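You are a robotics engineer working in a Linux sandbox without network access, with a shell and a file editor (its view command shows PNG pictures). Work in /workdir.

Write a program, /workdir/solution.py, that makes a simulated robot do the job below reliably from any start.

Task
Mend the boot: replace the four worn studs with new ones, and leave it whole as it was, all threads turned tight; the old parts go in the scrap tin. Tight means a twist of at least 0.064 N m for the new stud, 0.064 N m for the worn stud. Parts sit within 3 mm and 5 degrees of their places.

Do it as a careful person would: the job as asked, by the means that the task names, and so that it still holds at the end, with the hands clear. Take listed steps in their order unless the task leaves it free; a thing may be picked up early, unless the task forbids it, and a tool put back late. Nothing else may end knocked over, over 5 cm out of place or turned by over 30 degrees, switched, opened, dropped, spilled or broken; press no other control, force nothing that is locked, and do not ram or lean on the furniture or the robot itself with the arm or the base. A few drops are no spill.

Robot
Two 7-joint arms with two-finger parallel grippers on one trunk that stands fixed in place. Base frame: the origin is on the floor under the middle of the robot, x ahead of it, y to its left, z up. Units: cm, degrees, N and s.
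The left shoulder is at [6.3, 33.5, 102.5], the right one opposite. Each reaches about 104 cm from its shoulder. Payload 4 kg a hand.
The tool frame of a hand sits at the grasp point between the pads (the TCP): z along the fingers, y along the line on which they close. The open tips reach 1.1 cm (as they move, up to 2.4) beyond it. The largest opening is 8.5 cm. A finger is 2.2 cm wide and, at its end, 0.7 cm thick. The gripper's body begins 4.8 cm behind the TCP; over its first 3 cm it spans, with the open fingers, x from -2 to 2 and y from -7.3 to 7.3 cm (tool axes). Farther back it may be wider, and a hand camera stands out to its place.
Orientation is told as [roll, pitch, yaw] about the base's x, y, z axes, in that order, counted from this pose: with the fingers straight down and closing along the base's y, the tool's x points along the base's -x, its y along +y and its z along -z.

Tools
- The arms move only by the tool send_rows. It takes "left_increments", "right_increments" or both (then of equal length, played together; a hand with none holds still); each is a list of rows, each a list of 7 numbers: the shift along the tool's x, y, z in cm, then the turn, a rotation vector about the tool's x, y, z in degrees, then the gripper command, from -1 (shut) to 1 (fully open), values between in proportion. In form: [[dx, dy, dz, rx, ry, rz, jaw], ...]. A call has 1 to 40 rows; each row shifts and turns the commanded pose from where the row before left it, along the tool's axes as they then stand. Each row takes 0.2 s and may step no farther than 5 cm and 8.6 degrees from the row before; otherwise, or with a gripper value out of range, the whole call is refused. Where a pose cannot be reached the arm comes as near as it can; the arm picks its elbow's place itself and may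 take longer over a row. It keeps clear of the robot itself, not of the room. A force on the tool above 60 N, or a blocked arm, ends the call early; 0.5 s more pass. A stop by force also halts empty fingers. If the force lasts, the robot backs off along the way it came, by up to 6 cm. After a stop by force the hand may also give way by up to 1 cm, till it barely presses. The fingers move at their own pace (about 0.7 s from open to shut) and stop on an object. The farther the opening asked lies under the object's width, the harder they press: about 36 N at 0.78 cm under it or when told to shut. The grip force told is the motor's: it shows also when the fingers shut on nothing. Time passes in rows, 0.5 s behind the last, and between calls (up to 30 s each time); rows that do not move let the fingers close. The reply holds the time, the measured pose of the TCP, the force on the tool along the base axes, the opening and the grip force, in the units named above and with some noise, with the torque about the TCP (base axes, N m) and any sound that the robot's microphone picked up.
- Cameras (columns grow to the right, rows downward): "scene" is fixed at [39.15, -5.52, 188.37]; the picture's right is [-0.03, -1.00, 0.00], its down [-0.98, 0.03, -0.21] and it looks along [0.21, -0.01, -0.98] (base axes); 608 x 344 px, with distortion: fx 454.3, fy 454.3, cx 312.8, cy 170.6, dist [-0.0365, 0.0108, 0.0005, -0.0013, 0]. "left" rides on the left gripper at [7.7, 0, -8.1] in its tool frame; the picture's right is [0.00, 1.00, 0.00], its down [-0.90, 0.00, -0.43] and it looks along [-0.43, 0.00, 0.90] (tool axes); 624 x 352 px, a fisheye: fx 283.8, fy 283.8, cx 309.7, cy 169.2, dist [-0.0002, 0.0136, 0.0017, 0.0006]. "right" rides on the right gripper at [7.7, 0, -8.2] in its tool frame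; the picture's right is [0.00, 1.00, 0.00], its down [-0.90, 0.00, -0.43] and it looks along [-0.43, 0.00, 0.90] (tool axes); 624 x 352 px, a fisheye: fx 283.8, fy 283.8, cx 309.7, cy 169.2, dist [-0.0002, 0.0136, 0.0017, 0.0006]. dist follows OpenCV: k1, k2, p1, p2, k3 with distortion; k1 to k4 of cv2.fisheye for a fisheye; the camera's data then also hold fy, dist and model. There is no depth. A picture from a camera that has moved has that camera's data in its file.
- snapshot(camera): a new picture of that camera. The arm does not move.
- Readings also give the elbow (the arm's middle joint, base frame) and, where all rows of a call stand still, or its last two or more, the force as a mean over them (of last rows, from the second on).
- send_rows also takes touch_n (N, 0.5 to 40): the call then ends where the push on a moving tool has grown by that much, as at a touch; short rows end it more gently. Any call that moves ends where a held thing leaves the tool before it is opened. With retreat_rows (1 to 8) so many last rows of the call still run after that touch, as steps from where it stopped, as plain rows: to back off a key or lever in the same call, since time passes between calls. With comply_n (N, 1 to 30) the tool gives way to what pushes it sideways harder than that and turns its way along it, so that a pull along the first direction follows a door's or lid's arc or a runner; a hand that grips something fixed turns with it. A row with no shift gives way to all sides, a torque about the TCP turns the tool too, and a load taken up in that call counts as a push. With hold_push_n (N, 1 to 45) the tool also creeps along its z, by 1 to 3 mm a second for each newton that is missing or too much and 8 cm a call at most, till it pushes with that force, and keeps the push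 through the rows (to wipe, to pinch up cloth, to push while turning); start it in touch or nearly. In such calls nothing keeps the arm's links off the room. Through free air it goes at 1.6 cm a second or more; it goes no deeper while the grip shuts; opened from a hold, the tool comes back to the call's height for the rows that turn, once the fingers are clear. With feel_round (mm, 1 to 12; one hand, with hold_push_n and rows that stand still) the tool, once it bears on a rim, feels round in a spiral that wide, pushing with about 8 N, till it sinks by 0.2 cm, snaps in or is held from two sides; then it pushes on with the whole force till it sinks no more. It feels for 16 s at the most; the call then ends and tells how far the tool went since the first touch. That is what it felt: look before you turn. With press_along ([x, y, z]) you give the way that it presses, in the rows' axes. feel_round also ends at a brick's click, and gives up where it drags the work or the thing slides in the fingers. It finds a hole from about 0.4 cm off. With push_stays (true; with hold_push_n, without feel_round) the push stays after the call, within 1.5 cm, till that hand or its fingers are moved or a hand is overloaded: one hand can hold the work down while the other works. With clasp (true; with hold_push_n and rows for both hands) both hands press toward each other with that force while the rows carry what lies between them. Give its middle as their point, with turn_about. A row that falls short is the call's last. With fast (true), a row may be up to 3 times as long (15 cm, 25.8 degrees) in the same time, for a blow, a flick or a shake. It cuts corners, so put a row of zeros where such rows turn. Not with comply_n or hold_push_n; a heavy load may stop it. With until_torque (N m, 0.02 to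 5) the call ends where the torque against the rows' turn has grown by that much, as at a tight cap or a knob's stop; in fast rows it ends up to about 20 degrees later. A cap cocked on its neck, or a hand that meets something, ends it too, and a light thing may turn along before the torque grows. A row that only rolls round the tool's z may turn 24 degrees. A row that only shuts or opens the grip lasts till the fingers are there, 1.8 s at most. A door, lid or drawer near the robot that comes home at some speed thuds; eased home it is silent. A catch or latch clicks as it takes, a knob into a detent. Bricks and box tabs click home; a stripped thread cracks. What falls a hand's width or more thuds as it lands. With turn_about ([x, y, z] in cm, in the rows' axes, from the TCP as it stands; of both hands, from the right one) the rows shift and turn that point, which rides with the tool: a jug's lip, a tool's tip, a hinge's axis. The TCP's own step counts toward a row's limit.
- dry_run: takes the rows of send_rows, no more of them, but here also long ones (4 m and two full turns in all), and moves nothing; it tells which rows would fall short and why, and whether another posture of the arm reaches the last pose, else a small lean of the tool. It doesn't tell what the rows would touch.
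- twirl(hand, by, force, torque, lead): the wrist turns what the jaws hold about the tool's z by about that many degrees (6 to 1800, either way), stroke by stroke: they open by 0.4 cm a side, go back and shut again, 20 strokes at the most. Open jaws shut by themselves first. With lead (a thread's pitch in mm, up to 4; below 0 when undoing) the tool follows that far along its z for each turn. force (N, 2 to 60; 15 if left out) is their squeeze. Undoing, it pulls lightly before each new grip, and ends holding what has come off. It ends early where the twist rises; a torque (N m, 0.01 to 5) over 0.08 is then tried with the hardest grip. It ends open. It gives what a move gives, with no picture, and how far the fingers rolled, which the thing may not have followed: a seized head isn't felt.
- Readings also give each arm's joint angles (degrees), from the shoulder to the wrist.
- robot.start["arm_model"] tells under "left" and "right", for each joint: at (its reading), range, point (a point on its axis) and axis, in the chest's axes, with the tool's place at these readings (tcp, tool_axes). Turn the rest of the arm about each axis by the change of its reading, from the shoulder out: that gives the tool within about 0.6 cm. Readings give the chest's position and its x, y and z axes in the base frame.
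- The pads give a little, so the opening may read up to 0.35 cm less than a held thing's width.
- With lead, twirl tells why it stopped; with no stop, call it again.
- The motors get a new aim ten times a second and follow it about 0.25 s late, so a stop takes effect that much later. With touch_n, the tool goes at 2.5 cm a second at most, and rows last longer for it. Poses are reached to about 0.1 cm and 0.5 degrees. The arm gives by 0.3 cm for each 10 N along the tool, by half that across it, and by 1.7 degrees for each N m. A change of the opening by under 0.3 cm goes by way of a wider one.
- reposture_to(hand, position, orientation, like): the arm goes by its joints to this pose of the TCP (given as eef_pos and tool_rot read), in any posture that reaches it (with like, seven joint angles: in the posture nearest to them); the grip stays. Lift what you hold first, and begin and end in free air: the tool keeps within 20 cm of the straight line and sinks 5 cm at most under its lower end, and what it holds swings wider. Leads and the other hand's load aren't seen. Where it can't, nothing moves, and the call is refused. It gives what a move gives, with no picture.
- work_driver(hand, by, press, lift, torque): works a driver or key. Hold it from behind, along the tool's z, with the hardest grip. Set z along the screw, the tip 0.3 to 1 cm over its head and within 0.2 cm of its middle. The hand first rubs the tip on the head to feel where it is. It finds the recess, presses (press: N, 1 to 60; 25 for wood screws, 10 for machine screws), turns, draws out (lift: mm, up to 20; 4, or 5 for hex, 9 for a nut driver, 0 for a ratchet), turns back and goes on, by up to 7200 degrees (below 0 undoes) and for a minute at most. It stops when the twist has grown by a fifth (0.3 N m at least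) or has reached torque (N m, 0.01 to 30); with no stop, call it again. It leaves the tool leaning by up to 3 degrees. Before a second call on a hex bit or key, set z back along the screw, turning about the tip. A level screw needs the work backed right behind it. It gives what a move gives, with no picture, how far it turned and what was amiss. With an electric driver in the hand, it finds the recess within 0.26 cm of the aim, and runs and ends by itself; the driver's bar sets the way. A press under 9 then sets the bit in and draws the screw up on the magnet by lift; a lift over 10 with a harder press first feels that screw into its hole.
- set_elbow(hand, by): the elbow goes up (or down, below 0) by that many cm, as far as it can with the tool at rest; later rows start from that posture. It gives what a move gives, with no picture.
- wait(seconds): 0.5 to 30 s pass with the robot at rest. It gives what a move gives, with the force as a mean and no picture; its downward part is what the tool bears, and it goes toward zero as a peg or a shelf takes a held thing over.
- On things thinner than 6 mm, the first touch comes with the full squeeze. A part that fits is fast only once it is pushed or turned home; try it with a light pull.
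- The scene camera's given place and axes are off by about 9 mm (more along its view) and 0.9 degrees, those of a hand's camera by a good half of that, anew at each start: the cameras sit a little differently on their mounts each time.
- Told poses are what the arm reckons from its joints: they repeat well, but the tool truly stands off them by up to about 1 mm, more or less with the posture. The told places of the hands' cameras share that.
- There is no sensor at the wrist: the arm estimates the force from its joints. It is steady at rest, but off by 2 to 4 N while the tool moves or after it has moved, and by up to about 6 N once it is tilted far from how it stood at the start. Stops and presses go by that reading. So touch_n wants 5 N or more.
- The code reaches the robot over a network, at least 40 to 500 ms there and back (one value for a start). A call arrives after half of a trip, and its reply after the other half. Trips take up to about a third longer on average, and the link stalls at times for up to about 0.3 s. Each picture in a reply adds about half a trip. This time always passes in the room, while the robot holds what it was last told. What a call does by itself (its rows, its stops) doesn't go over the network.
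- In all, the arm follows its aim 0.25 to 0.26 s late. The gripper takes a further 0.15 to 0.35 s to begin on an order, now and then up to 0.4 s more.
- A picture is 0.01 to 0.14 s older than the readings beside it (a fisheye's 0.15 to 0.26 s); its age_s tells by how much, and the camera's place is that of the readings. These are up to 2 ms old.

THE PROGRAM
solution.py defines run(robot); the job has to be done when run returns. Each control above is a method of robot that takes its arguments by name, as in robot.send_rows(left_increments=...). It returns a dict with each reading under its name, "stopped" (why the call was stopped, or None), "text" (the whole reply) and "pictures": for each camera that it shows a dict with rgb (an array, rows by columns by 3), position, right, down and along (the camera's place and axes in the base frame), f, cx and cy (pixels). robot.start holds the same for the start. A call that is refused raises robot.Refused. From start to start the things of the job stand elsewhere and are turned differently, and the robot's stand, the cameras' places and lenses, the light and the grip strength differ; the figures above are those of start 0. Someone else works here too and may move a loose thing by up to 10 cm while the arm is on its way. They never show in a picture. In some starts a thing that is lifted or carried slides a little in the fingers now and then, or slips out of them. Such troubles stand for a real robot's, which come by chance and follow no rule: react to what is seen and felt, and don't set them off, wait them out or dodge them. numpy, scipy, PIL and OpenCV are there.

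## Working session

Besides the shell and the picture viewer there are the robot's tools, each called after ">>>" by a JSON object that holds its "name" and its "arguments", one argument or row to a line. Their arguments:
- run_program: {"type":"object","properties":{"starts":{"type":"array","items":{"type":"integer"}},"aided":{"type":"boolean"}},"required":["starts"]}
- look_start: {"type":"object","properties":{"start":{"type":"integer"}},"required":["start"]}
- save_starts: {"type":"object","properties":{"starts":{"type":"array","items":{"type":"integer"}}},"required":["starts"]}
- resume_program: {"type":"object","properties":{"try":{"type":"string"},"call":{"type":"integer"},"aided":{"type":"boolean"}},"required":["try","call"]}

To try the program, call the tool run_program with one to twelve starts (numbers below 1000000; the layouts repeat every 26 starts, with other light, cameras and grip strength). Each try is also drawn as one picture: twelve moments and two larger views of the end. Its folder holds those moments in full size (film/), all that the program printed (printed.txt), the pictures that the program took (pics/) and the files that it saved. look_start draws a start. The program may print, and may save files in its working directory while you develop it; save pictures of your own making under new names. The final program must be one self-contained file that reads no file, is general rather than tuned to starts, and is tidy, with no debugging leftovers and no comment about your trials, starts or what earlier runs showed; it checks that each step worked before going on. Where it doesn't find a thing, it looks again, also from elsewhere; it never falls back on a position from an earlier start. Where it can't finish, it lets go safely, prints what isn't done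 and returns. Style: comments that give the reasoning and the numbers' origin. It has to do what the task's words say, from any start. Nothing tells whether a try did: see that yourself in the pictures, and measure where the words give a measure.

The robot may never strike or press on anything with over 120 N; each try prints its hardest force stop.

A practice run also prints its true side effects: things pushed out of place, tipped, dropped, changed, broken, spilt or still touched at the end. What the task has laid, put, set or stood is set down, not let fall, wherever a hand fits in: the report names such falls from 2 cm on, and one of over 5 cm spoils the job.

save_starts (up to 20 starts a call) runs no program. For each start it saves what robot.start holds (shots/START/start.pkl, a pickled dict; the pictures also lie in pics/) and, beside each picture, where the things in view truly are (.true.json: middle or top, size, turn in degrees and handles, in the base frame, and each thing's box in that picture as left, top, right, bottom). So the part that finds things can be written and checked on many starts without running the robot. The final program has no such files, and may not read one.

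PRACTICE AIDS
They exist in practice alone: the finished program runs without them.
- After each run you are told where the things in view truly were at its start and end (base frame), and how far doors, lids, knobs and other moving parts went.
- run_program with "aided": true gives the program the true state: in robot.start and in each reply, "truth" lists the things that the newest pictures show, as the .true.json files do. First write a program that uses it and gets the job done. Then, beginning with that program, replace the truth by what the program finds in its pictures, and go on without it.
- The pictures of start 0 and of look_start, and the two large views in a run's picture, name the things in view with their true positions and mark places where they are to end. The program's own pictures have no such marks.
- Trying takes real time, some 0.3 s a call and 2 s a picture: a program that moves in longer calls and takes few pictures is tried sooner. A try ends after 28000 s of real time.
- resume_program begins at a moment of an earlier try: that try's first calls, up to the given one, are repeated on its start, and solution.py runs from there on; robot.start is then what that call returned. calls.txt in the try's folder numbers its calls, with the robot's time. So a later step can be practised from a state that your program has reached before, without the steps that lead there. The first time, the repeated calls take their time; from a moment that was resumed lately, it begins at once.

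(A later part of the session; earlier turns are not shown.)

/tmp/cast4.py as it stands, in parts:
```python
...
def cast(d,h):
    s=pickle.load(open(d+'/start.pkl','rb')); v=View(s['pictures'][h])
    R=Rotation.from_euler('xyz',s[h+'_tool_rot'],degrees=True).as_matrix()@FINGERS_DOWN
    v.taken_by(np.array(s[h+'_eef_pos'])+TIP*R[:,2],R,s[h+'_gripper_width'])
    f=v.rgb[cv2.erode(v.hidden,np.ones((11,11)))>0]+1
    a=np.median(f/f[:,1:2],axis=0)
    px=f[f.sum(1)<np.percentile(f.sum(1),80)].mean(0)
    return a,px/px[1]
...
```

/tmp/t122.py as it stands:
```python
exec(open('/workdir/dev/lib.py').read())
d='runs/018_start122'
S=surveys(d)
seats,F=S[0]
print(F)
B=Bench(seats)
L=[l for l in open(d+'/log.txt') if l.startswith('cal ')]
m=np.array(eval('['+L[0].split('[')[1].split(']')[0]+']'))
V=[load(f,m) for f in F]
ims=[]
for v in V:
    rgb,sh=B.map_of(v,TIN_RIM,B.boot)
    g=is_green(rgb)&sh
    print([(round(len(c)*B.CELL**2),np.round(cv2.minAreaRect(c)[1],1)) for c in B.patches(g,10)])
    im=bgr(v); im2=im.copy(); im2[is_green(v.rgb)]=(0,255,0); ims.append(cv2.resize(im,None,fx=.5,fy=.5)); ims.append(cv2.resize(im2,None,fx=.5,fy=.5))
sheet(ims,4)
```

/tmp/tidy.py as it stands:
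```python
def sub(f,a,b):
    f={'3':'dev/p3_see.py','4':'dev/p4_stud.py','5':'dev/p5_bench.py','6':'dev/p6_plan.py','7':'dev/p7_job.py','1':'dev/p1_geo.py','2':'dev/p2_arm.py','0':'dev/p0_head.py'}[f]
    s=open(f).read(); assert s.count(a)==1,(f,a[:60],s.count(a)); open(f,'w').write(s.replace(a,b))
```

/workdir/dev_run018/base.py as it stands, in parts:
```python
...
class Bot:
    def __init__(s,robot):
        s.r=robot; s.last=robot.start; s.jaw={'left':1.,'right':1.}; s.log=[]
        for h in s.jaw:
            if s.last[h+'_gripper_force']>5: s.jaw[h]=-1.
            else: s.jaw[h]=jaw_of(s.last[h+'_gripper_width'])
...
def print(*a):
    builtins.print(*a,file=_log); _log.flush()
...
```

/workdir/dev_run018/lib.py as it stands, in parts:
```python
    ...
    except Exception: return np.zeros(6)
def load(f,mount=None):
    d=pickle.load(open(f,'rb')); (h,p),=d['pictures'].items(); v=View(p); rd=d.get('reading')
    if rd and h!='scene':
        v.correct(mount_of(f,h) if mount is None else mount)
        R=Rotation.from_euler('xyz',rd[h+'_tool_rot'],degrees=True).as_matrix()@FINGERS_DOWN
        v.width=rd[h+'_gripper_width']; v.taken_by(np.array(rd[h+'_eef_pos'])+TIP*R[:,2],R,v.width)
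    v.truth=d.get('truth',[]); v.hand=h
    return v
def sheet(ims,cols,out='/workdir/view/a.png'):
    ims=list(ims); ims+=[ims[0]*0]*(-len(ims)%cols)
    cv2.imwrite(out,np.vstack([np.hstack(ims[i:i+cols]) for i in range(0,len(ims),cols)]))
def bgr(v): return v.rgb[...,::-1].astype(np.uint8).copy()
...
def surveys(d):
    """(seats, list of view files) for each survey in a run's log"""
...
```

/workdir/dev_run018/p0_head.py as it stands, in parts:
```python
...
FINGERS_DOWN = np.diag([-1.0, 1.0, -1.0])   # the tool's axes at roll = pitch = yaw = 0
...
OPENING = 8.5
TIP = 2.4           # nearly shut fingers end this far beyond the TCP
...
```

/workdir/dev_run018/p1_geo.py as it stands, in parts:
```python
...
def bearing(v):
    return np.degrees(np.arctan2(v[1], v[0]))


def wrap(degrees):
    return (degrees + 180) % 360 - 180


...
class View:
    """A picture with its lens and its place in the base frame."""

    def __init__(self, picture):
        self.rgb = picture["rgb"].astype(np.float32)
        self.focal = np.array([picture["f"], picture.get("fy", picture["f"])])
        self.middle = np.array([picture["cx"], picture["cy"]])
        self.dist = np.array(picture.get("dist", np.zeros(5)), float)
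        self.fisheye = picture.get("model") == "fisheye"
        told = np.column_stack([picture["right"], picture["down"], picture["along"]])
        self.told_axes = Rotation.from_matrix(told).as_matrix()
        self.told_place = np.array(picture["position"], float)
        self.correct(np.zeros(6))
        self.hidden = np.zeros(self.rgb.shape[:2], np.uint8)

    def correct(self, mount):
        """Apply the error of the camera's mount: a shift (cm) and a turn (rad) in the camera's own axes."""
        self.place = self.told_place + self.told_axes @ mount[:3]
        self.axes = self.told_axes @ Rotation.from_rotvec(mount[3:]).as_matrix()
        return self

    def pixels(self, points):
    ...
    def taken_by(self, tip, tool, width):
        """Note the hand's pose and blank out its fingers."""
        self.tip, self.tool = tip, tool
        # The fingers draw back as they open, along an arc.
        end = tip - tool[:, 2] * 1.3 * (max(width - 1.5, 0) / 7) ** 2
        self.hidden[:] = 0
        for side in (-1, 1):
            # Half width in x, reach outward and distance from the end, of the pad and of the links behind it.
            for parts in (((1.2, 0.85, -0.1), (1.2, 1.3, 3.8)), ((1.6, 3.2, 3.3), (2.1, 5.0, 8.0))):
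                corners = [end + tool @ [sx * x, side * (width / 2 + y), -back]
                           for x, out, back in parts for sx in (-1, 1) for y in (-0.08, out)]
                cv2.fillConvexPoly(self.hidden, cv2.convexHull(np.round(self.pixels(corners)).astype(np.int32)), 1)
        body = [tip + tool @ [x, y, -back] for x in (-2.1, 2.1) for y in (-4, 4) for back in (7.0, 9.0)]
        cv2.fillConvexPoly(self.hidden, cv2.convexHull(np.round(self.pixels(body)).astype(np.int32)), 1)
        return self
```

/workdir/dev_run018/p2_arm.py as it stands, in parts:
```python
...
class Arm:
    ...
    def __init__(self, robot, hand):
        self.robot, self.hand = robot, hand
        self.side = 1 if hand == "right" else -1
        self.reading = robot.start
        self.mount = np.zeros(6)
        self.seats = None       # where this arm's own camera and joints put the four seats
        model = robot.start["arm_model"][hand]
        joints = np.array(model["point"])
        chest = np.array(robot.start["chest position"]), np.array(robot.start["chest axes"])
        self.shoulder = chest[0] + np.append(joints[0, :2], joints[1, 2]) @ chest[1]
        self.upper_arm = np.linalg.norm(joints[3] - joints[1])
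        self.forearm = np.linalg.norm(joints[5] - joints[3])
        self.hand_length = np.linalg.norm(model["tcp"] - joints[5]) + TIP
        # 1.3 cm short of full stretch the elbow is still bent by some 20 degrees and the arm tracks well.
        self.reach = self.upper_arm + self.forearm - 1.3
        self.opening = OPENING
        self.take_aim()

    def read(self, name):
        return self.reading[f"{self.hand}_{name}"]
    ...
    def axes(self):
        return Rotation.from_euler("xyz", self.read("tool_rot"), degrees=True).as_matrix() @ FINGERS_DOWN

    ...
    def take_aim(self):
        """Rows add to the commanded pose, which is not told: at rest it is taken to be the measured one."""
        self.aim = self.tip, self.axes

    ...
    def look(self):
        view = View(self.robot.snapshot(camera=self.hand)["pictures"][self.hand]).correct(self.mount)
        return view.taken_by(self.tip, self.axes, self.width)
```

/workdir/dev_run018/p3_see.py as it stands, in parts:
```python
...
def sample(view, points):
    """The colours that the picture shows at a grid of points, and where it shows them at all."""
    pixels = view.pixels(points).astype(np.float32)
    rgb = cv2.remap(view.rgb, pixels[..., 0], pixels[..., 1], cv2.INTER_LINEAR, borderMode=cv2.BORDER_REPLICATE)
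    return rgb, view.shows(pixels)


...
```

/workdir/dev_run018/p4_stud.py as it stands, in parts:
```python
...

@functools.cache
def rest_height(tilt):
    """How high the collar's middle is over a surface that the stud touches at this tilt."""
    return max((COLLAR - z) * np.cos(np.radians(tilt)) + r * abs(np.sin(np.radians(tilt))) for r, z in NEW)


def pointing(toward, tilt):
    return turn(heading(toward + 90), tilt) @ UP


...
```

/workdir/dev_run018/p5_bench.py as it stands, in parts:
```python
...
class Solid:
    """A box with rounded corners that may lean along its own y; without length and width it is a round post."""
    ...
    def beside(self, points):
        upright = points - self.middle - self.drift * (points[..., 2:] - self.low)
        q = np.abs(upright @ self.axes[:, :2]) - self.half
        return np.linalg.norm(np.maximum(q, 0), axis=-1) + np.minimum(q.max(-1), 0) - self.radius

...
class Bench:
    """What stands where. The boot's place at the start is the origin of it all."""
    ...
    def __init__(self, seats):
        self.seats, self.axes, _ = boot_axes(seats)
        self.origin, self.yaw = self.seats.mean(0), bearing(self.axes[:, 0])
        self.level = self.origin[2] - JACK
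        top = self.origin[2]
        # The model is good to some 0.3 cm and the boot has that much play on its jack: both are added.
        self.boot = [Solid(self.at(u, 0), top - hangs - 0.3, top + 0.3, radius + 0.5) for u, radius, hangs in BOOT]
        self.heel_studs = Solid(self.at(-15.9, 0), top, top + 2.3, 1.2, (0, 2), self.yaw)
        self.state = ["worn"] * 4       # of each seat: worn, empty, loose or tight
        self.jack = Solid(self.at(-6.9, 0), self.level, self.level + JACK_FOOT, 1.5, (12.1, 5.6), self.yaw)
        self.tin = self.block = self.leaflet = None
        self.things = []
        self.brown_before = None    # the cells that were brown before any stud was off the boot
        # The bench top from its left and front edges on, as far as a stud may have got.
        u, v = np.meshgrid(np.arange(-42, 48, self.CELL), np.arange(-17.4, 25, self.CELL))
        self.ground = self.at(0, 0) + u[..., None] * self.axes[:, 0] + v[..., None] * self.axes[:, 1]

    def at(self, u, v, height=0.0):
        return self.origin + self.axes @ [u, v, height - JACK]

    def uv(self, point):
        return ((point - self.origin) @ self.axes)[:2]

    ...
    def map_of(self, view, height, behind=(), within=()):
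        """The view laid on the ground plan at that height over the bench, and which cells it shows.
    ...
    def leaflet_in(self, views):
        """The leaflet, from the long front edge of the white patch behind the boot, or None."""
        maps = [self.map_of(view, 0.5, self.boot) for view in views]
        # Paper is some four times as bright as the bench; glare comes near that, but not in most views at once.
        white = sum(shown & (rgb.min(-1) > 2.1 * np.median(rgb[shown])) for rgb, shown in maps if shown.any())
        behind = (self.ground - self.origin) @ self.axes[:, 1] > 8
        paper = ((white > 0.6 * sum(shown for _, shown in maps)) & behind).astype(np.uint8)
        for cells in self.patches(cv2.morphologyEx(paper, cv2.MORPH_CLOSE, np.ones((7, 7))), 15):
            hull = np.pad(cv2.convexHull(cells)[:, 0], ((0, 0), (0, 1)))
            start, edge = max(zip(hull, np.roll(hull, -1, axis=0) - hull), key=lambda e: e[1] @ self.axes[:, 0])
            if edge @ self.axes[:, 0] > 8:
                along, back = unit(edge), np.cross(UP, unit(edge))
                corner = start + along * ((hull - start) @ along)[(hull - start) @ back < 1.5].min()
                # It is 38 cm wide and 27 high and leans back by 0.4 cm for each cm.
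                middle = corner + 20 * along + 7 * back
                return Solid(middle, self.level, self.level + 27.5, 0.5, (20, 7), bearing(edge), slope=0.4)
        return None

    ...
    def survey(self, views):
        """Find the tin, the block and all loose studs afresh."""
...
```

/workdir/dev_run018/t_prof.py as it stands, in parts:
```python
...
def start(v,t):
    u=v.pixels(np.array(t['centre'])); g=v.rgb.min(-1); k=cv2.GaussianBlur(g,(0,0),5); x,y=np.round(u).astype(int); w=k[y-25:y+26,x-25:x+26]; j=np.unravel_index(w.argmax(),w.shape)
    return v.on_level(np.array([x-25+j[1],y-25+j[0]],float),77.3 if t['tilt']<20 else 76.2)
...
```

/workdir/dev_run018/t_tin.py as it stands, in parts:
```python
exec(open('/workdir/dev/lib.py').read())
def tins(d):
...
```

```bash
cd /workdir; cat > /tmp/e.py <<'EOF'
exec(open('/tmp/tidy.py').read().split('\n\n')[0] if False else ''.join(open('/tmp/tidy.py').readlines()[:3]))
sub('1','''    def __init__(self, picture):
        self.rgb = picture["rgb"].astype(np.float32)
''','''    def __init__(self, picture, gains=1.0):
        self.rgb = np.minimum(picture["rgb"] * gains, 255).astype(np.float32)
''')
sub('1','''        cv2.fillConvexPoly(self.hidden, cv2.convexHull(np.round(self.pixels(body)).astype(np.int32)), 1)
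        return self
''','''        cv2.fillConvexPoly(self.hidden, cv2.convexHull(np.round(self.pixels(body)).astype(np.int32)), 1)
        return self

    def white_balance(self):
        """Gains that take out the camera's colour cast. In plain light the fingers are a faintly warm grey."""
        fingers = self.rgb[cv2.erode(self.hidden, np.ones((11, 11))) > 0] + 1
        gains = np.array([1.02, 1.0, 0.97]) / np.median(fingers / fingers[:, 1:2], axis=0)
        return gains / gains.min()
''')
sub('2','''        self.opening = OPENING
        self.take_aim()

    def read''','''        self.gains = View(robot.start["pictures"][hand]).taken_by(self.tip, self.axes, self.width).white_balance()
        self.opening = OPENING
        self.take_aim()

    def read''')
sub('2','''        view = View(self.robot.snapshot(camera=self.hand)["pictures"][self.hand]).correct(self.mount)
        return view.taken_by(self.tip, self.axes, self.width)''','''        view = View(self.robot.snapshot(camera=self.hand)["pictures"][self.hand], self.gains)
        return view.correct(self.mount).taken_by(self.tip, self.axes, self.width)''')
EOF
python3 /tmp/e.py; python3 - <<'EOF'
s=open('/workdir/dev/lib.py').read()
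s=s.replace('''def load(f,mount=None):
    d=pickle.load(open(f,'rb')); (h,p),=d['pictures'].items(); v=View(p); rd=d.get('reading')''','''@functools.cache
def gains_of(d,h):
    if h=='scene' or os.environ.get('NOWB') or not os.path.exists(d+'/start.pkl'): return 1.0
    s=pickle.load(open(d+'/start.pkl','rb'))
    if h not in s.get('pictures',{}): return 1.0
    R=Rotation.from_euler('xyz',s[h+'_tool_rot'],degrees=True).as_matrix()@FINGERS_DOWN
    return View(s['pictures'][h]).taken_by(np.array(s[h+'_eef_pos'])+TIP*R[:,2],R,s[h+'_gripper_width']).white_balance()
def load(f,mount=None):
    d=pickle.load(open(f,'rb')); (h,p),=d['pictures'].items(); v=View(p,gains_of(os.path.dirname(f),h)); rd=d.get('reading')''')
open('/workdir/dev/lib.py','w').write(s)
EOF
ls dev/t_*; python3 /tmp/t122.py; cat dev/t_worn.py | head -30; cat dev/t_tin.py | head -30
```

```text
dev/t_bench.py
dev/t_cost.py
dev/t_crop.py
dev/t_ex.py
dev/t_follow.py
dev/t_height.py
dev/t_inject.py
dev/t_mc.py
dev/t_plan.py
dev/t_post.py
dev/t_prof.py
dev/t_raised.py
dev/t_seen.py
dev/t_sole.py
dev/t_sur.py
dev/t_sur2.py
dev/t_tin.py
dev/t_worn.py
['runs/018_start122/v0019.pkl', 'runs/018_start122/v0021.pkl', 'runs/018_start122/v0023.pkl', 'runs/018_start122/v0025.pkl', 'runs/018_start122/v0027.pkl', 'runs/018_start122/v0029.pkl', 'runs/018_start122/v0031.pkl', 'runs/018_start122/v0033.pkl']
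[(29, array([ 3. , 13.9]))]
[(22, array([ 2.3, 12.6]))]
[(142, array([12. , 12.2]))]
[(99, array([12.5, 12.7]))]
[(35, array([ 5.8, 14.6]))]
[(86, array([ 7.6, 16.3]))]
[(32, array([ 4.1, 10.8]))]
[]
exec(open('/workdir/dev/lib.py').read())
import re
for d in sorted(glob.glob('/workdir/runs/016_*')):
    S=surveys(d); b=Bench(S[0][0]); out=[]
    for k,(seats,F) in enumerate(S[:4]):
        V=[load(f) for f in F]; b.state=['empty','empty' if k>1 else 'worn','worn','worn'] if k else ['worn']*4; b.survey(V)
        T={tuple(b.uv(np.array(t['centre'])).round().astype(int).tolist()) for v in V for t in v.truth if t['name']=='worn stud' and t['centre'][2]<80 and b.tin.beside(np.array(t['centre']))>0}
        out.append(f"{[b.uv(x.place).round().astype(int).tolist() for x in b.things if not x.new and x.worn]}/{list(T)}")
    res=[];last=0;prev=None
    for l in open(d+'/log.txt'):
        if l.startswith('#'): last=int(l[1:].split()[0])
        if l.startswith('seen') and l.rstrip().endswith('[]') and prev!='seen':
            m=np.array(eval(l[5:l.index(']')+1])); n=int(l.split()[-2])
            F=[f for f in sorted(glob.glob(d+'/v*.pkl')) if int(f[-8:-4])<=last+1][-n-1:]
            real="'worn'" in l
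            b.ratios=[]
            try: st=b.worn_stud([load(f) for f in F],m,m[2]-COLLAR); r=f'{st.doubt:.2f}{b.ratios}'
            except Trouble as e: r='x'
            res.append(('REAL:' if real else '')+r)
        if not l.startswith('#'): prev=l[:4]
    print(d[-7:],*out,res)
exec(open('/workdir/dev/lib.py').read())
def tins(d):
    out=[];cal={};last=0
    for l in open(d+'/log.txt'):
        if l.startswith('cal '): cal[l.split()[1]]=np.array(eval(l[l.index('[['):]))
        if l.startswith('#'): last=int(l[1:].split()[0]); hand={'l':'left','r':'right'}[l.split()[3]]
        if l.startswith('tin'): out.append((cal[hand],[f for f in sorted(glob.glob(d+'/v*.pkl')) if int(f[-8:-4])<=last+1][-1]))
    return out
if __name__=='__main__':
  ims=[]
  for s in (54,43,75,32):
    for seats,f in tins(f'/workdir/runs/015_start{s}'):
        b=Bench(seats); v=load(f); tin=b.square_in([v],is_green,TIN,TIN_RIM)
        rgb,sh=b.map_of(v,TIN_FLOOR+.8,b.boot); m=sh&is_brown(rgb)&(tin.beside(b.ground)<0)
        i,j=np.unravel_index(np.argmin(np.linalg.norm((b.ground-tin.middle)[...,:2],axis=-1)),m.shape)
        a=np.hstack([rgb[i-48:i+48,j-48:j+48,::-1],np.repeat(m[i-48:i+48,j-48:j+48,None]*255,3,-1)]).astype(np.uint8)
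        ims.append(cv2.resize(a,(288,144)))
  sheet(ims,4)
```

View /workdir/view/a.png

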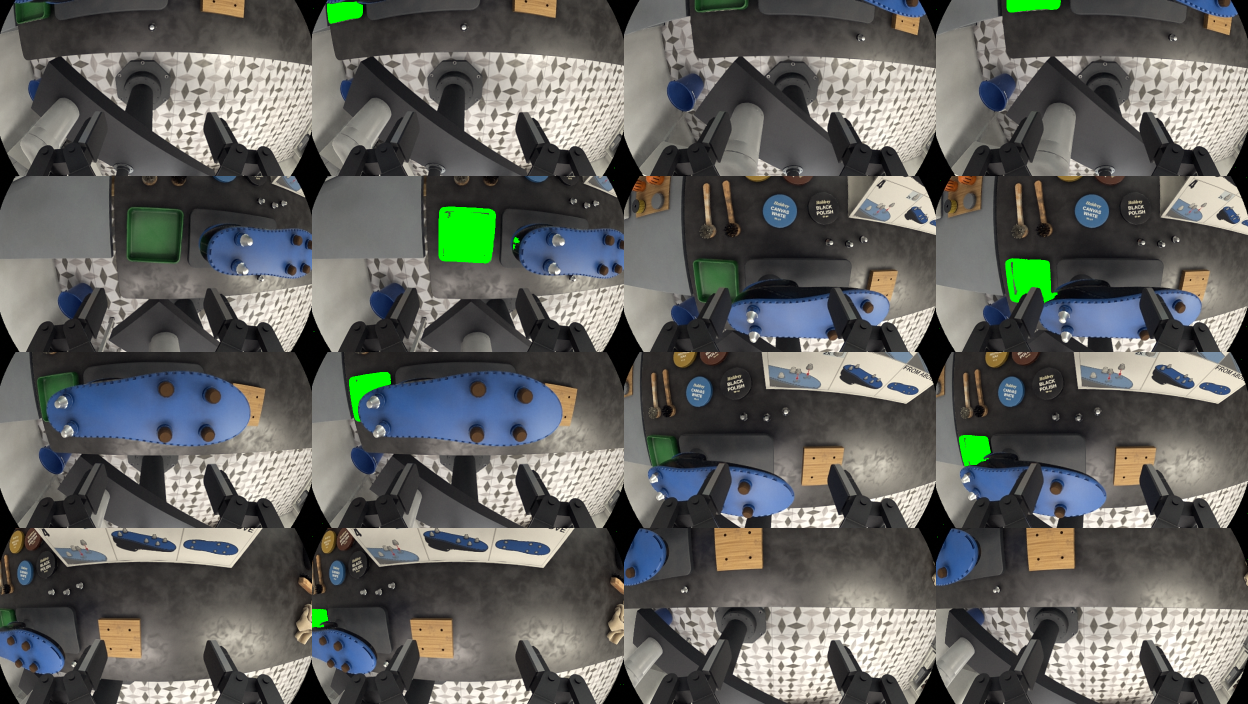

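```bash
cd /workdir; cat > /tmp/wb.py <<'EOF'
exec(open('/workdir/dev/lib.py').read())
ims=[]
for d in sorted(glob.glob('runs/01[78]_*')):
    S=surveys(d); out=[]
    for seats,F in (S[0],):
        B=Bench(seats); V=[load(f) for f in F]; B.survey(V)
        th=sorted(B.things,key=lambda b:-b.strength)
        out.append(f"{int(bool(B.tin))}{int(bool(B.block))}{int(bool(B.leaflet))} "+' '.join(f"{b.strength:.1f}{'n'*int(b.new)}{'w'*int(b.worn)}" for b in [b for b in th if b.worn or -21<B.uv(b.place)[0]<44 and -16.5<B.uv(b.place)[1]<17][:6]))
    print(d[-3:],*out)
    if not os.environ.get('NOWB'):
        seats,F=S[-1]; V=[load(f) for f in F]; B.survey(V)
        v=max(V,key=lambda v:(B.map_of(v,1.2,B.boot)[1]&(B.tin.beside(B.ground)<0)).sum()/np.linalg.norm(v.place-B.tin.middle)**.2)
        rgb,sh=B.map_of(v,1.2); i,j=np.unravel_index(np.argmin(np.linalg.norm((B.ground-B.tin.middle)[...,:2],axis=-1)),sh.shape)
        a=np.pad(rgb,((50,50),(50,50),(0,0)))[i:i+100,j:j+100,::-1]; a=cv2.resize((a*1.5).clip(0,255).astype(np.uint8),(160,160)); cv2.putText(a,d[-3:],(2,12),0,.45,(0,255,255)); ims.append(a)
if ims: sheet(ims,8)
EOF
NOWB=1 python3 /tmp/wb.py > /tmp/o1.txt & python3 /tmp/wb.py > /tmp/o2.txt; wait; paste /tmp/o1.txt /tmp/o2.txt | column -t -s$'\t'
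```

```text
bash: column: command not found
```

View /workdir/view/a.png

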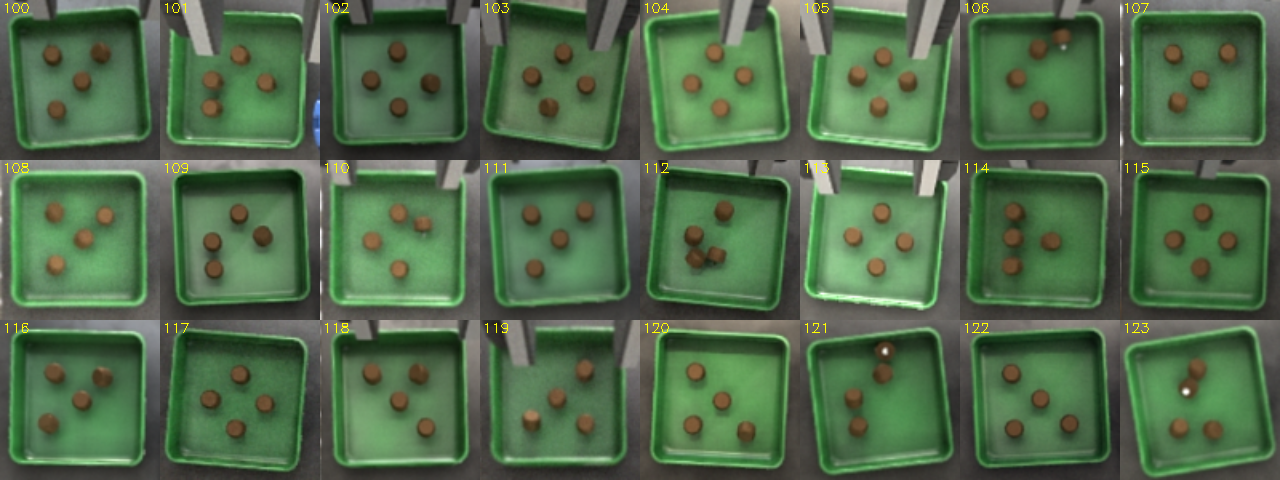

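```bash
cd /workdir; paste /tmp/o1.txt /tmp/o2.txt; for s in 112 114 116 117; do echo == $s; grep -v '^#' runs/018_start$s/log.txt | grep -B4 -A4 TROUBLE | cut -c1-150; done; grep -h -o "heard[^']*" runs/018_*/log.txt | sort | uniq -c
```

```text
100 111 2.8n 2.5n 2.3n 2.0n 0.8n 0.6n	100 111 2.9n 2.5n 2.3n 2.0n 0.8n 0.7n
101 111 3.1n 2.4n 2.2n 2.1n 0.7n 0.6n	101 111 3.2n 2.4n 2.2n 2.1n 0.7n 0.6n
102 111 2.3n 2.3n 1.8n 1.6n 0.5n 0.5n	102 111 2.3n 2.3n 1.8n 1.6n 0.5n 0.5n
103 111 2.5n 2.3n 2.0n 1.6n 0.7n 0.6n	103 111 2.5n 2.3n 2.0n 1.6n 0.7n 0.6n
104 111 2.6n 2.3n 2.0n 1.4n 0.6n 0.6n	104 111 2.6n 2.4n 2.1n 1.4n 0.6n 0.6n
105 111 2.8n 2.5n 2.2n 1.7n 0.6n 0.6n	105 111 2.8n 2.5n 2.2n 1.7n 0.6n 0.6n
106 111 2.8n 2.3n 2.1n 1.7n 1.2n 0.6n	106 111 2.8n 2.3n 2.1n 1.7n 1.2n 0.6n
107 111 3.1n 3.0n 2.8n 2.6n 2.2n 0.6n	107 111 3.2n 2.9n 2.7n 2.3n 0.6n 0.6n
108 111 2.6n 2.6n 2.2n 2.1n 0.7n 0.6n	108 111 2.6n 2.6n 2.2n 2.1n 0.7n 0.6n
109 111 2.5n 2.3n 2.2n 1.9n 0.8n 0.6n	109 111 2.5n 2.3n 2.2n 1.9n 0.9n 0.6n
110 111 2.6n 2.5n 2.5n 2.1n 0.6n 0.6n	110 111 2.6n 2.6n 2.5n 2.1n 0.6n 0.6n
111 111 2.8n 2.7n 2.5n 1.9n 0.6n 0.5n	111 111 2.8n 2.7n 2.6n 1.9n 0.6n 0.5n
112 110 2.1n 2.0n 1.9n 1.7n 0.7n 0.7n	112 110 2.1n 2.0n 1.9n 1.7n 0.7n 0.7n
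113 111 2.7n 2.7n 2.4n 2.2n 0.7n 0.7n	113 111 2.7n 2.7n 2.4n 2.2n 0.7n 0.7n
114 111 2.8n 2.7n 2.2n 1.8n 0.7n 0.6n	114 111 2.8n 2.7n 2.2n 1.8n 0.7n 0.6n
115 111 2.4n 2.3n 2.2n 1.8n 0.6n 0.5n	115 111 2.4n 2.3n 2.2n 1.8n 0.6n 0.6n
116 111 2.8n 2.5n 2.3n 2.0n 0.6n 0.6n	116 111 2.9n 2.5n 2.3n 2.0n 0.6n 0.6n
117 111 2.3n 2.2n 2.0n 1.9n 0.9n 0.8n	117 111 2.3n 2.2n 2.0n 1.9n 0.9n 0.8n
118 111 2.6n 2.0n 2.0n 1.7n 0.6n 0.6n	118 111 2.6n 2.0n 2.0n 1.7n 0.6n 0.6n
119 111 2.6n 2.4n 2.3n 1.6n 0.6n 0.6n	119 111 2.7n 2.4n 2.3n 1.6n 0.6n 0.6n
120 111 2.6n 2.3n 1.9n 1.9n 1.0n 0.7n	120 111 2.6n 2.3n 1.9n 1.9n 1.0n 0.7n
121 111 2.4n 2.2n 1.9n 1.7n 0.6n 0.6n	121 111 2.4n 2.2n 1.9n 1.7n 0.6n 0.6n
122 011 2.5n 2.5n 2.4n 1.8n 0.5n 0.5n	122 111 2.7n 2.6n 2.5n 1.9n 0.8n 0.6n
123 111 2.4n 2.3n 1.8n 1.7n 0.8n 0.6n	123 111 2.4n 2.3n 1.8n 1.7n 0.8n 0.6n
== 112
tin [-29.504, 0.438] 4 24.0
survey 8 2.1n@15,11 2.0n@26,10 1.9n@10,6 1.7n@3,-14 0.8n@7,-2 0.6n@-20,-4 0.5n@38,-16 0.5n@2,-8 True True False
seen [78.154, -25.537, 76.106] 0.0 0.0 [0.11] [] 2
pick right [14.662, 11.284] -3.0 0 0.45 0.0 False 2.0
TROUBLE Fitting the near middle stud Trouble('there is no stud between the fingers') ('check_held<close<pick<fetch<insert', 685.1, 288)
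survey 8 2.1n@26,10 1.9n@10,5 1.5n@3,-14 0.7n@7,-4 0.5n@22,4 0.5n@-10,15 0.5n@7,2 0.5n@2,-8 True True False
seen [77.055, -36.455, 76.106] 0.0 0.0 [0.19] [] 2
pick right [25.582, 10.207] 0.0 0 0.3 0.0 True 2.0
seat 0 [-0.047, -0.106, 0.0] []
== 114
twirled 40  rolled: 2.0 strokes: 2 stopped: the twist at the wrist rose to the torque asked for [] []
survey 8 1.9n@13,-13 0.6n@39,-16 0.6n@27,-16 0.5n@2,-8 0.5n@-21,-4 0.5n@34,-16 0.5n@-10,15 0.5n@7,-2 True True True
seen [48.622, -13.62, 76.132] 0.0 0.0 [0.18] [] 2
pick right [12.871, -13.247] 0.0 0 0.3 0.0 True 1.294
TROUBLE Fitting the far toe stud Trouble('there is no stud between the fingers') ('check_held<close<pick<fetch<insert', 1552.1, 601)
survey 8 2.8n@22,-12 0.6n@-10,15 0.6n@2,-8 0.5n@31,-16 0.5n@43,-16 0.5n@38,-16 0.4n@35,-16 0.4n@-17,-7 True True True
seen [49.64, -22.925, 76.632] 180.0 0.0 [0.18] [] 2
seen [49.603, -22.901, 76.632] 180.0 0.0 [0.2] [] 2
pick right [22.15, -12.257] 144.0 0 0.253 105.0 False 2.0
== 116
survey 8 1.9n@13,-13 0.7n@7,-3 0.6n@2,-7 0.6n@-9,15 0.5n@-16,-7 0.5n@-5,-7 0.5n@-8,8 0.4n@-11,-7 True True True
seen [76.865, -61.934, 76.014] 36.0 104.002 [0.28] [] 2
seen [76.954, -61.957, 76.014] 36.0 113.386 [0.33] [] 2
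pick right [46.006, 15.145] 60.0 0 0.257 36.0 False -0.097
TROUBLE Fitting the far toe stud Trouble('there is no stud between the fingers') ('check_held<close<pick<fetch<insert', 1453.8, 533)
survey 8 2.0n@13,-13 0.7n@-10,15 0.5n@6,-6 0.5n@2,-7 0.5n@-16,-7 0.5n@8,-3 0.5n@-5,-7 0.5n@43,-16 True True True
seen [48.651, -29.254, 76.067] 0.0 0.0 [0.2] [] 2
pick right [13.304, -13.16] 0.0 0 0.3 0.0 True 1.489
seat 3 [0.064, -0.198, 0.0] []
== 117
twirled 40  rolled: 2.0 strokes: 2 stopped: the twist at the wrist rose to the torque asked for [] []
survey 8 1.9n@28,1 0.9n@7,-4 0.7n@-5,-16 0.7n@7,-0 0.7n@38,-16 0.5n@34,-16 0.5n@1,-7 0.5n@-10,15 True True True
seen [58.14, -28.742, 76.07] 0.0 0.0 [0.23] [] 2
pick right [27.861, 0.909] 0.0 0 0.3 0.0 True 1.234
TROUBLE Fitting the far toe stud Trouble('the right hand did not get there (stopped in row 4 (right hand): the held thing left the tool; the commanded
survey 8 2.5n@27,-0 0.5n@3,-16 0.5n@7,-4 0.5n@-10,15 0.5n@7,1 0.5n@-17,-7 0.5n@2,-7 0.5n@-3,8 True True True
seen [57.072, -28.04, 75.979] 105.0 82.179 [0.18] [] 2
seen [57.088, -28.069, 75.979] 105.0 82.832 [0.2] [] 2
pick right [27.18, -0.138] 72.0 0 0.345 36.0 False 0.499
```

```bash
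cd /workdir; grep -v '^#' runs/018_start116/log.txt | tail -22 | cut -c1-170; cat > /tmp/t116.py <<'EOF'
exec(open('/workdir/dev/lib.py').read())
d='runs/018_start116'
F=[f for f in sorted(glob.glob(d+'/v*.pkl')) if int(f[-8:-4])<=533][-4:]
print(F)
ims=[]
for f in F:
    v=load(f); im=bgr(v); p=v.pixels(np.array([76.9,-61.95,76.0])); cv2.circle(im,tuple(int(x) for x in p),25,(0,255,255),1); ims.append(im)
d='runs/018_start112'
seats,F=surveys(d)[0]
ims+=[bgr(load(f)) for f in (F[5],F[6])]
sheet(ims,2)
EOF
python3 /tmp/t116.py
```

```text
placed [0.059, 0.04, 0.673] [2.3, -0.3, 4.8] [] []
twirled 600  rolled: 152.0 strokes: 3 stopped: the twist at the wrist rose to the torque asked for [] []
twirled 40  rolled: 2.0 strokes: 2 stopped: the twist at the wrist rose to the torque asked for [] []
survey 8 2.4n@21,-11 2.0n@13,-13 0.7n@7,-3 0.6n@1,-7 0.5n@-9,15 0.5n@-16,-7 0.5n@-11,-7 0.5n@-8,8 True True True
seen [51.16, -36.658, 76.067] 0.0 0.0 [0.16] [] 2
pick right [20.709, -10.651] 0.0 0 0.3 0.0 True 2.0
seat 2 [-0.132, 0.068, 0.0] []
placed [0.078, 0.003, 0.673] [0.8, -0.1, 4.2] [] []
twirled 600  rolled: 145.0 strokes: 3 stopped: the twist at the wrist rose to the torque asked for [] []
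twirled 40  rolled: 2.0 strokes: 2 stopped: the twist at the wrist rose to the torque asked for [] []
survey 8 1.9n@13,-13 0.7n@7,-3 0.6n@2,-7 0.6n@-9,15 0.5n@-16,-7 0.5n@-5,-7 0.5n@-8,8 0.4n@-11,-7 True True True
seen [76.865, -61.934, 76.014] 36.0 104.002 [0.28] [] 2
seen [76.954, -61.957, 76.014] 36.0 113.386 [0.33] [] 2
pick right [46.006, 15.145] 60.0 0 0.257 36.0 False -0.097
TROUBLE Fitting the far toe stud Trouble('there is no stud between the fingers') ('check_held<close<pick<fetch<insert', 1453.8, 533)
survey 8 2.0n@13,-13 0.7n@-10,15 0.5n@6,-6 0.5n@2,-7 0.5n@-16,-7 0.5n@8,-3 0.5n@-5,-7 0.5n@43,-16 True True True
seen [48.651, -29.254, 76.067] 0.0 0.0 [0.2] [] 2
pick right [13.304, -13.16] 0.0 0 0.3 0.0 True 1.489
seat 3 [0.064, -0.198, 0.0] []
placed [0.024, -0.001, 0.713] [0.9, 0.4, 4.8] [] []
twirled 600  rolled: 142.0 strokes: 3 stopped: the twist at the wrist rose to the torque asked for [] []
twirled 40  rolled: 1.0 strokes: 2 stopped: the twist at the wrist rose to the torque asked for [] []
['runs/018_start116/v0514.pkl', 'runs/018_start116/v0517.pkl', 'runs/018_start116/v0520.pkl', 'runs/018_start116/v0524.pkl']
```

View /workdir/view/a.png

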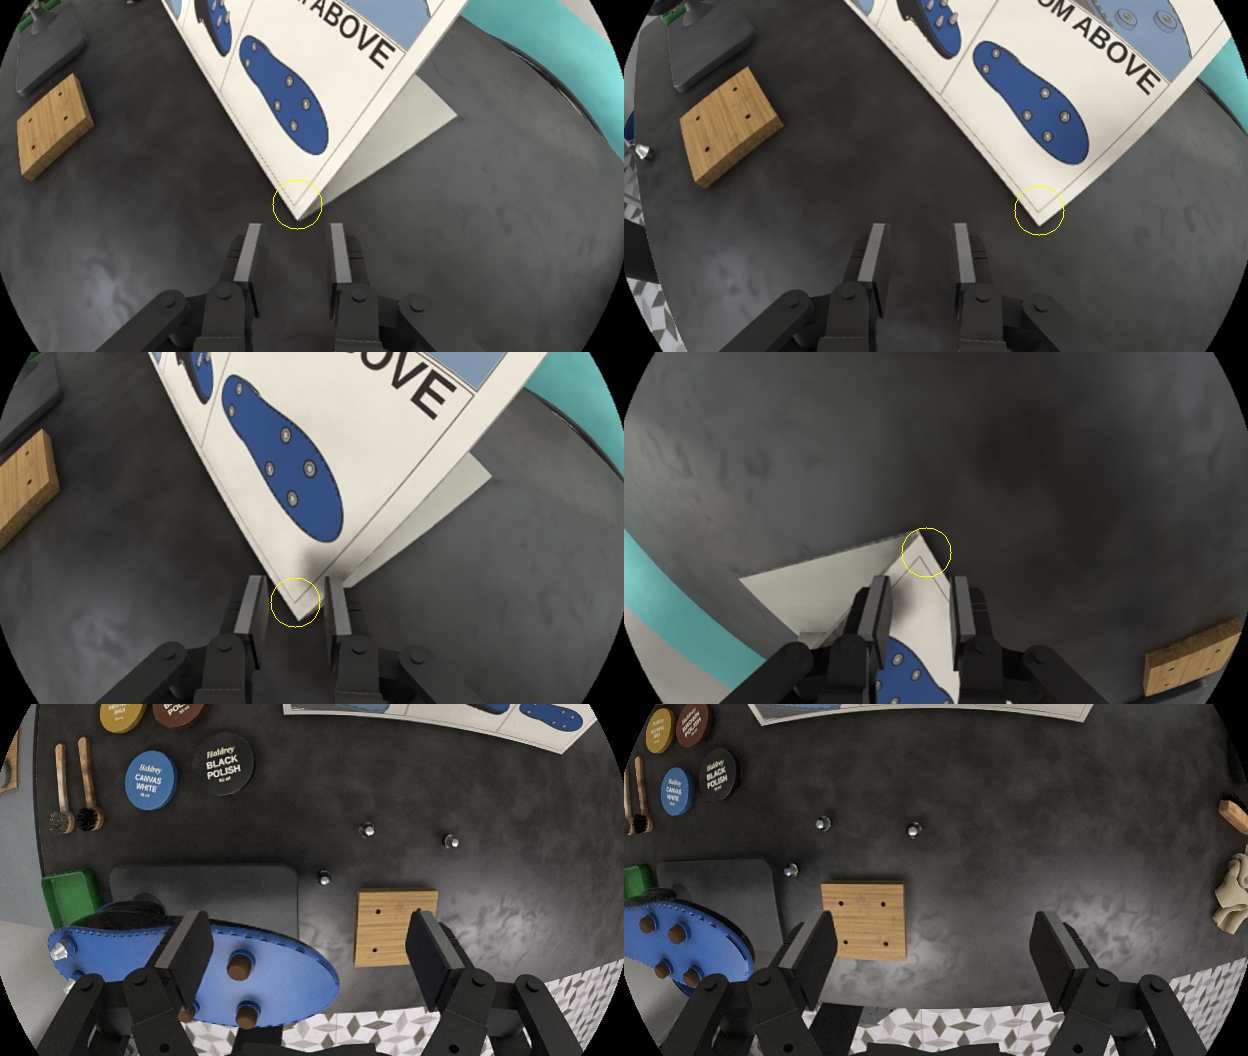

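```bash
cd /workdir; python3 - <<'EOF'
import json,glob,collections
c=collections.Counter()
for f in glob.glob('shots/10*/pics/*.true.json'):
    j=json.load(open(f)); T=j if isinstance(j,list) else j.get('things',j)
    for t in T: c[t['name']]+=1
print(c)
j=json.load(open('shots/1000/pics/000_scene.true.json')); print(str(j)[:1200])
EOF
cat > /tmp/leaf.py <<'EOF'
exec(open('/workdir/dev/lib.py').read())
ims=[]
for d in sorted(glob.glob('runs/01[78]_*')):
    S=surveys(d); seats,F=S[0]; B=Bench(seats); V=[load(f) for f in F]; L=B.leaflet_in(V)
    u,w=np.meshgrid(np.arange(-25,60,.3),np.arange(40,0,-.3))
    G=B.at(0,0,.5)+u[...,None]*B.axes[:,0]+w[...,None]*B.axes[:,1]
    M=[sample(v,G) for v in V[3:7]]
    acc=sum(r*s[...,None] for r,s in M)/np.maximum(sum(s for _,s in M),1)[...,None]
    im=acc[...,::-1].astype(np.uint8).copy()
    if L:
        e=np.abs(L.beside(G))<.2; im[e]=(0,0,255)
        print(d[-3:],B.uv(L.middle-20*L.axes[:,0]-7*L.axes[:,1]).round(1),round(wrap(L.yaw-B.yaw)),end=' | ')
    cv2.putText(im,d[-3:],(2,12),0,.45,(0,255,255)); ims.append(im)
sheet(ims,4)
EOF
python3 /tmp/leaf.py
```

```text
Counter({'new stud': 1809, 'worn stud': 1212, 'scrap tin': 471, 'rugby boot': 297, 'iron boot jack': 195, 'stud block': 123, 'canvas white lid': 33, 'black polish dauber': 21, 'black polish lid': 18, 'brown polish lid': 3, 'black polish tin': 3, 'white-bristled dauber': 3})
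{'time_s': 0.0, 'things': [{'name': 'new stud', 'centre': [48.7, -29.2, 76.3], 'size': [1.8, 1.8, 2.6], 'yaw': 29.0, 'tilt': 0, 'foot_top_z': [75.0, 77.6], 'box': [366, 204, 373, 212]}, {'name': 'new stud', 'centre': [51.2, -36.6, 76.3], 'size': [1.8, 1.8, 2.6], 'yaw': 40.0, 'tilt': 0, 'foot_top_z': [75.0, 77.6], 'box': [392, 191, 398, 197]}, {'name': 'new stud', 'centre': [69.3, -44.2, 76.3], 'size': [1.8, 1.8, 2.6], 'yaw': 47.0, 'tilt': 0, 'foot_top_z': [75.0, 77.6], 'box': [402, 119, 409, 127]}, {'name': 'new stud', 'centre': [71.5, -38.9, 76.3], 'size': [1.8, 1.8, 2.6], 'yaw': 69.0, 'tilt': 0, 'foot_top_z': [75.0, 77.6], 'box': [380, 115, 387, 123]}, {'name': 'new stud', 'centre': [60.0, 0.0, 91.4], 'size': [1.8, 1.8, 2.6], 'yaw': -90.0, 'tilt': 0, 'foot_top_z': [90.0, 92.7], 'box': [231, 163, 240, 172]}, {'name': 'new stud', 'centre': [64.0, 0.0, 91.4], 'size': [1.8, 1.8, 2.6], 'yaw': -90.0, 'tilt': 0, 'foot_top_z': [90.0, 92.7], 'box': [228, 147, 237, 156]}, {'name': 'worn stud', 'centre': [59.2, -13.1, 91.0], 'size': [1.8, 1.8, 1.7], 'yaw': -90.0, 'tilt': 0, 'foot_top_z': [90.1, 91.8], 'box': [290, 155, 298, 164]}, {'name': 'worn stud', 'centre': [64.8, -13.1, 91.0], 'size':
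100 [ 6.9 13.3] 4 | 101 [12.2 14.4] 1 | 102 [13.1 12.7] 14 | 103 [10.8 17.7] -4 | 104 [14.5 24.9] -8 | 105 [ 8.1 10.9] 9 | 106 [10.  14.6] -5 | 107 [ 8.6 14. ] 5 | 108 [10.4 16.7] 15 | 109 [10.2 16.3] 9 | 110 [19.6 24.9] -15 | 111 [ 8.9 15.6] 4 | 113 [ 7.7 20.6] 1 | 114 [11.7 24.8] -9 | 115 [ 5.9 16.9] 3 | 116 [ 5.2 20.6] -9 | 117 [ 9.1 16.9] -3 | 118 [ 5.3 23.1] -8 | 119 [ 9.9 17.1] -3 | 120 [11.2 16. ] -5 | 121 [ 8.6 20.5] 12 | 122 [ 5.4 17.6] -1 | 123 [25.  24.8] -19 | 
```

View /workdir/view/a.png

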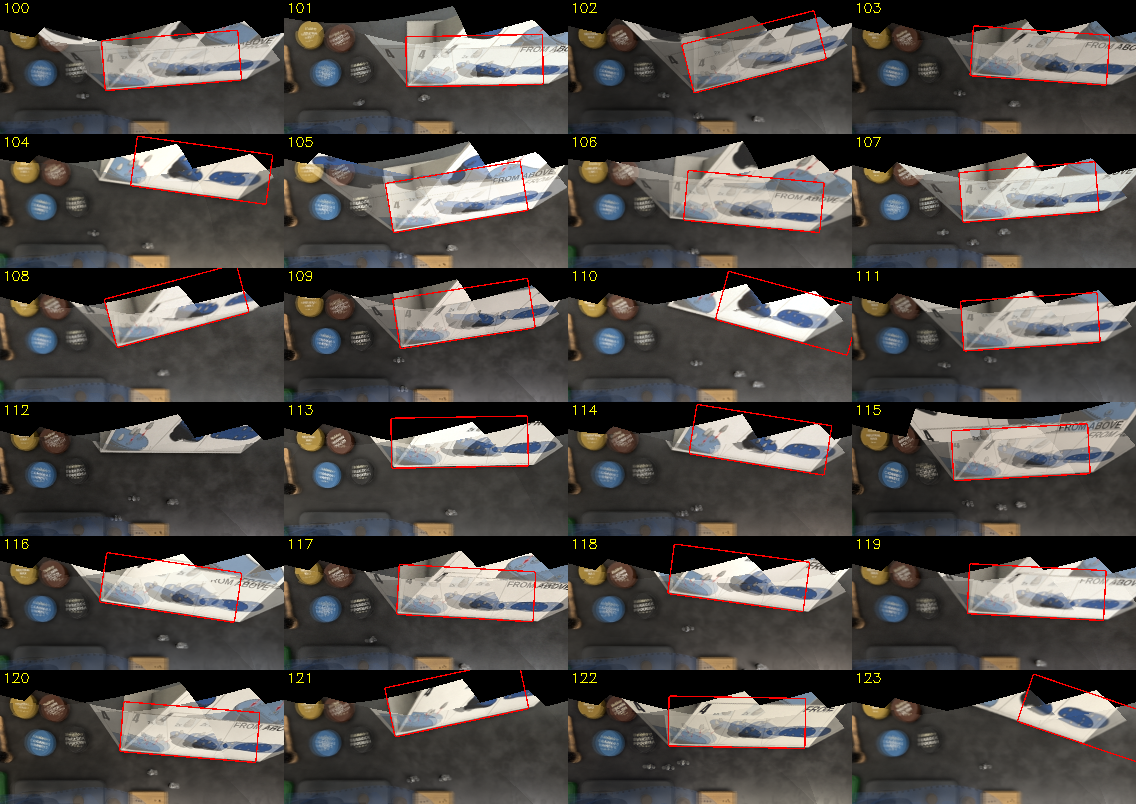

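```bash
cd /workdir; cat > /tmp/e.py <<'EOF'
exec(''.join(open('/tmp/tidy.py').readlines()[:3]))
sub('5','''        # The bench top from its left and front edges on, as far as a stud may have got.
        u, v = np.meshgrid(np.arange(-42, 48, self.CELL), np.arange(-17.4, 25, self.CELL))
''','''        # The bench top from its left and front edges on, as far as the leaflet may stand.
        u, v = np.meshgrid(np.arange(-42, 60, self.CELL), np.arange(-17.4, 33, self.CELL))
''')
sub('5','''                corner = start + along * ((hull - start) @ along)[(hull - start) @ back < 1.5].min()
                # It is 38 cm wide and 27 high and leans back by 0.4 cm for each cm.
                middle = corner + 20 * along + 7 * back
                return Solid(middle, self.level, self.level + 27.5, 0.5, (20, 7), bearing(edge), slope=0.4)
''','''                ends = ((hull - start) @ along)[(hull - start) @ back < 1.0]
                self.seen_length = np.ptp(ends)  #dbg
                # It is 42 cm wide and 27 high and leans back by 0.4 cm for each cm.
                # What is not seen of its edge may be at either end.
                middle = start + along * (ends.min() + ends.max()) / 2 + 7 * back
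                half = max(21, 42 - np.ptp(ends) / 2), 7
                return Solid(middle, self.level, self.level + 27.5, 0.5, half, bearing(edge), slope=0.4)
''')
EOF
python3 /tmp/e.py; sed -i 's/B.uv(L.middle-20\*L.axes\[:,0\]-7\*L.axes\[:,1\]).round(1),/B.uv(L.middle-L.half[0]*L.axes[:,0]-7*L.axes[:,1]).round(1),round(B.seen_length,1),/' /tmp/leaf.py; python3 /tmp/leaf.py
```

```text
100 [ 7.3 13.3] 42.8 4 | 101 [12.8 14.5] 43.2 1 | 102 [12.7 12.6] 41.5 14 | 103 [11.  17.7] 42.4 -4 | 104 [ 4.7 26.2] 42.1 -8 | 105 [ 8.1 10.9] 42.0 9 | 106 [ 6.1 15.1] 30.8 -5 | 107 [ 8.5 14. ] 42.0 5 | 108 [11.1 16.8] 43.5 15 | 109 [10.3 16.4] 42.2 9 | 110 [ 5.  28.7] 42.3 -15 | 111 [ 9.2 15.6] 42.4 4 | 112 [ 5.  24.9] 42.2 0 | 113 [ 7.9 20.6] 42.5 1 | 114 [ 6.4 25.7] 42.6 -9 | 115 [ 5.6 16.9] 37.3 3 | 116 [ 5.2 20.6] 42.0 -9 | 117 [ 9.3 17. ] 42.4 -3 | 118 [ 5.4 23.1] 42.3 -8 | 119 [10.1 17.2] 42.3 -3 | 120 [11.4 16. ] 42.2 -5 | 121 [ 9.4 20.7] 43.7 12 | 122 [ 5.5 17.6] 42.1 -1 | 123 [ 4.9 31.8] 34.3 -19 | 
```

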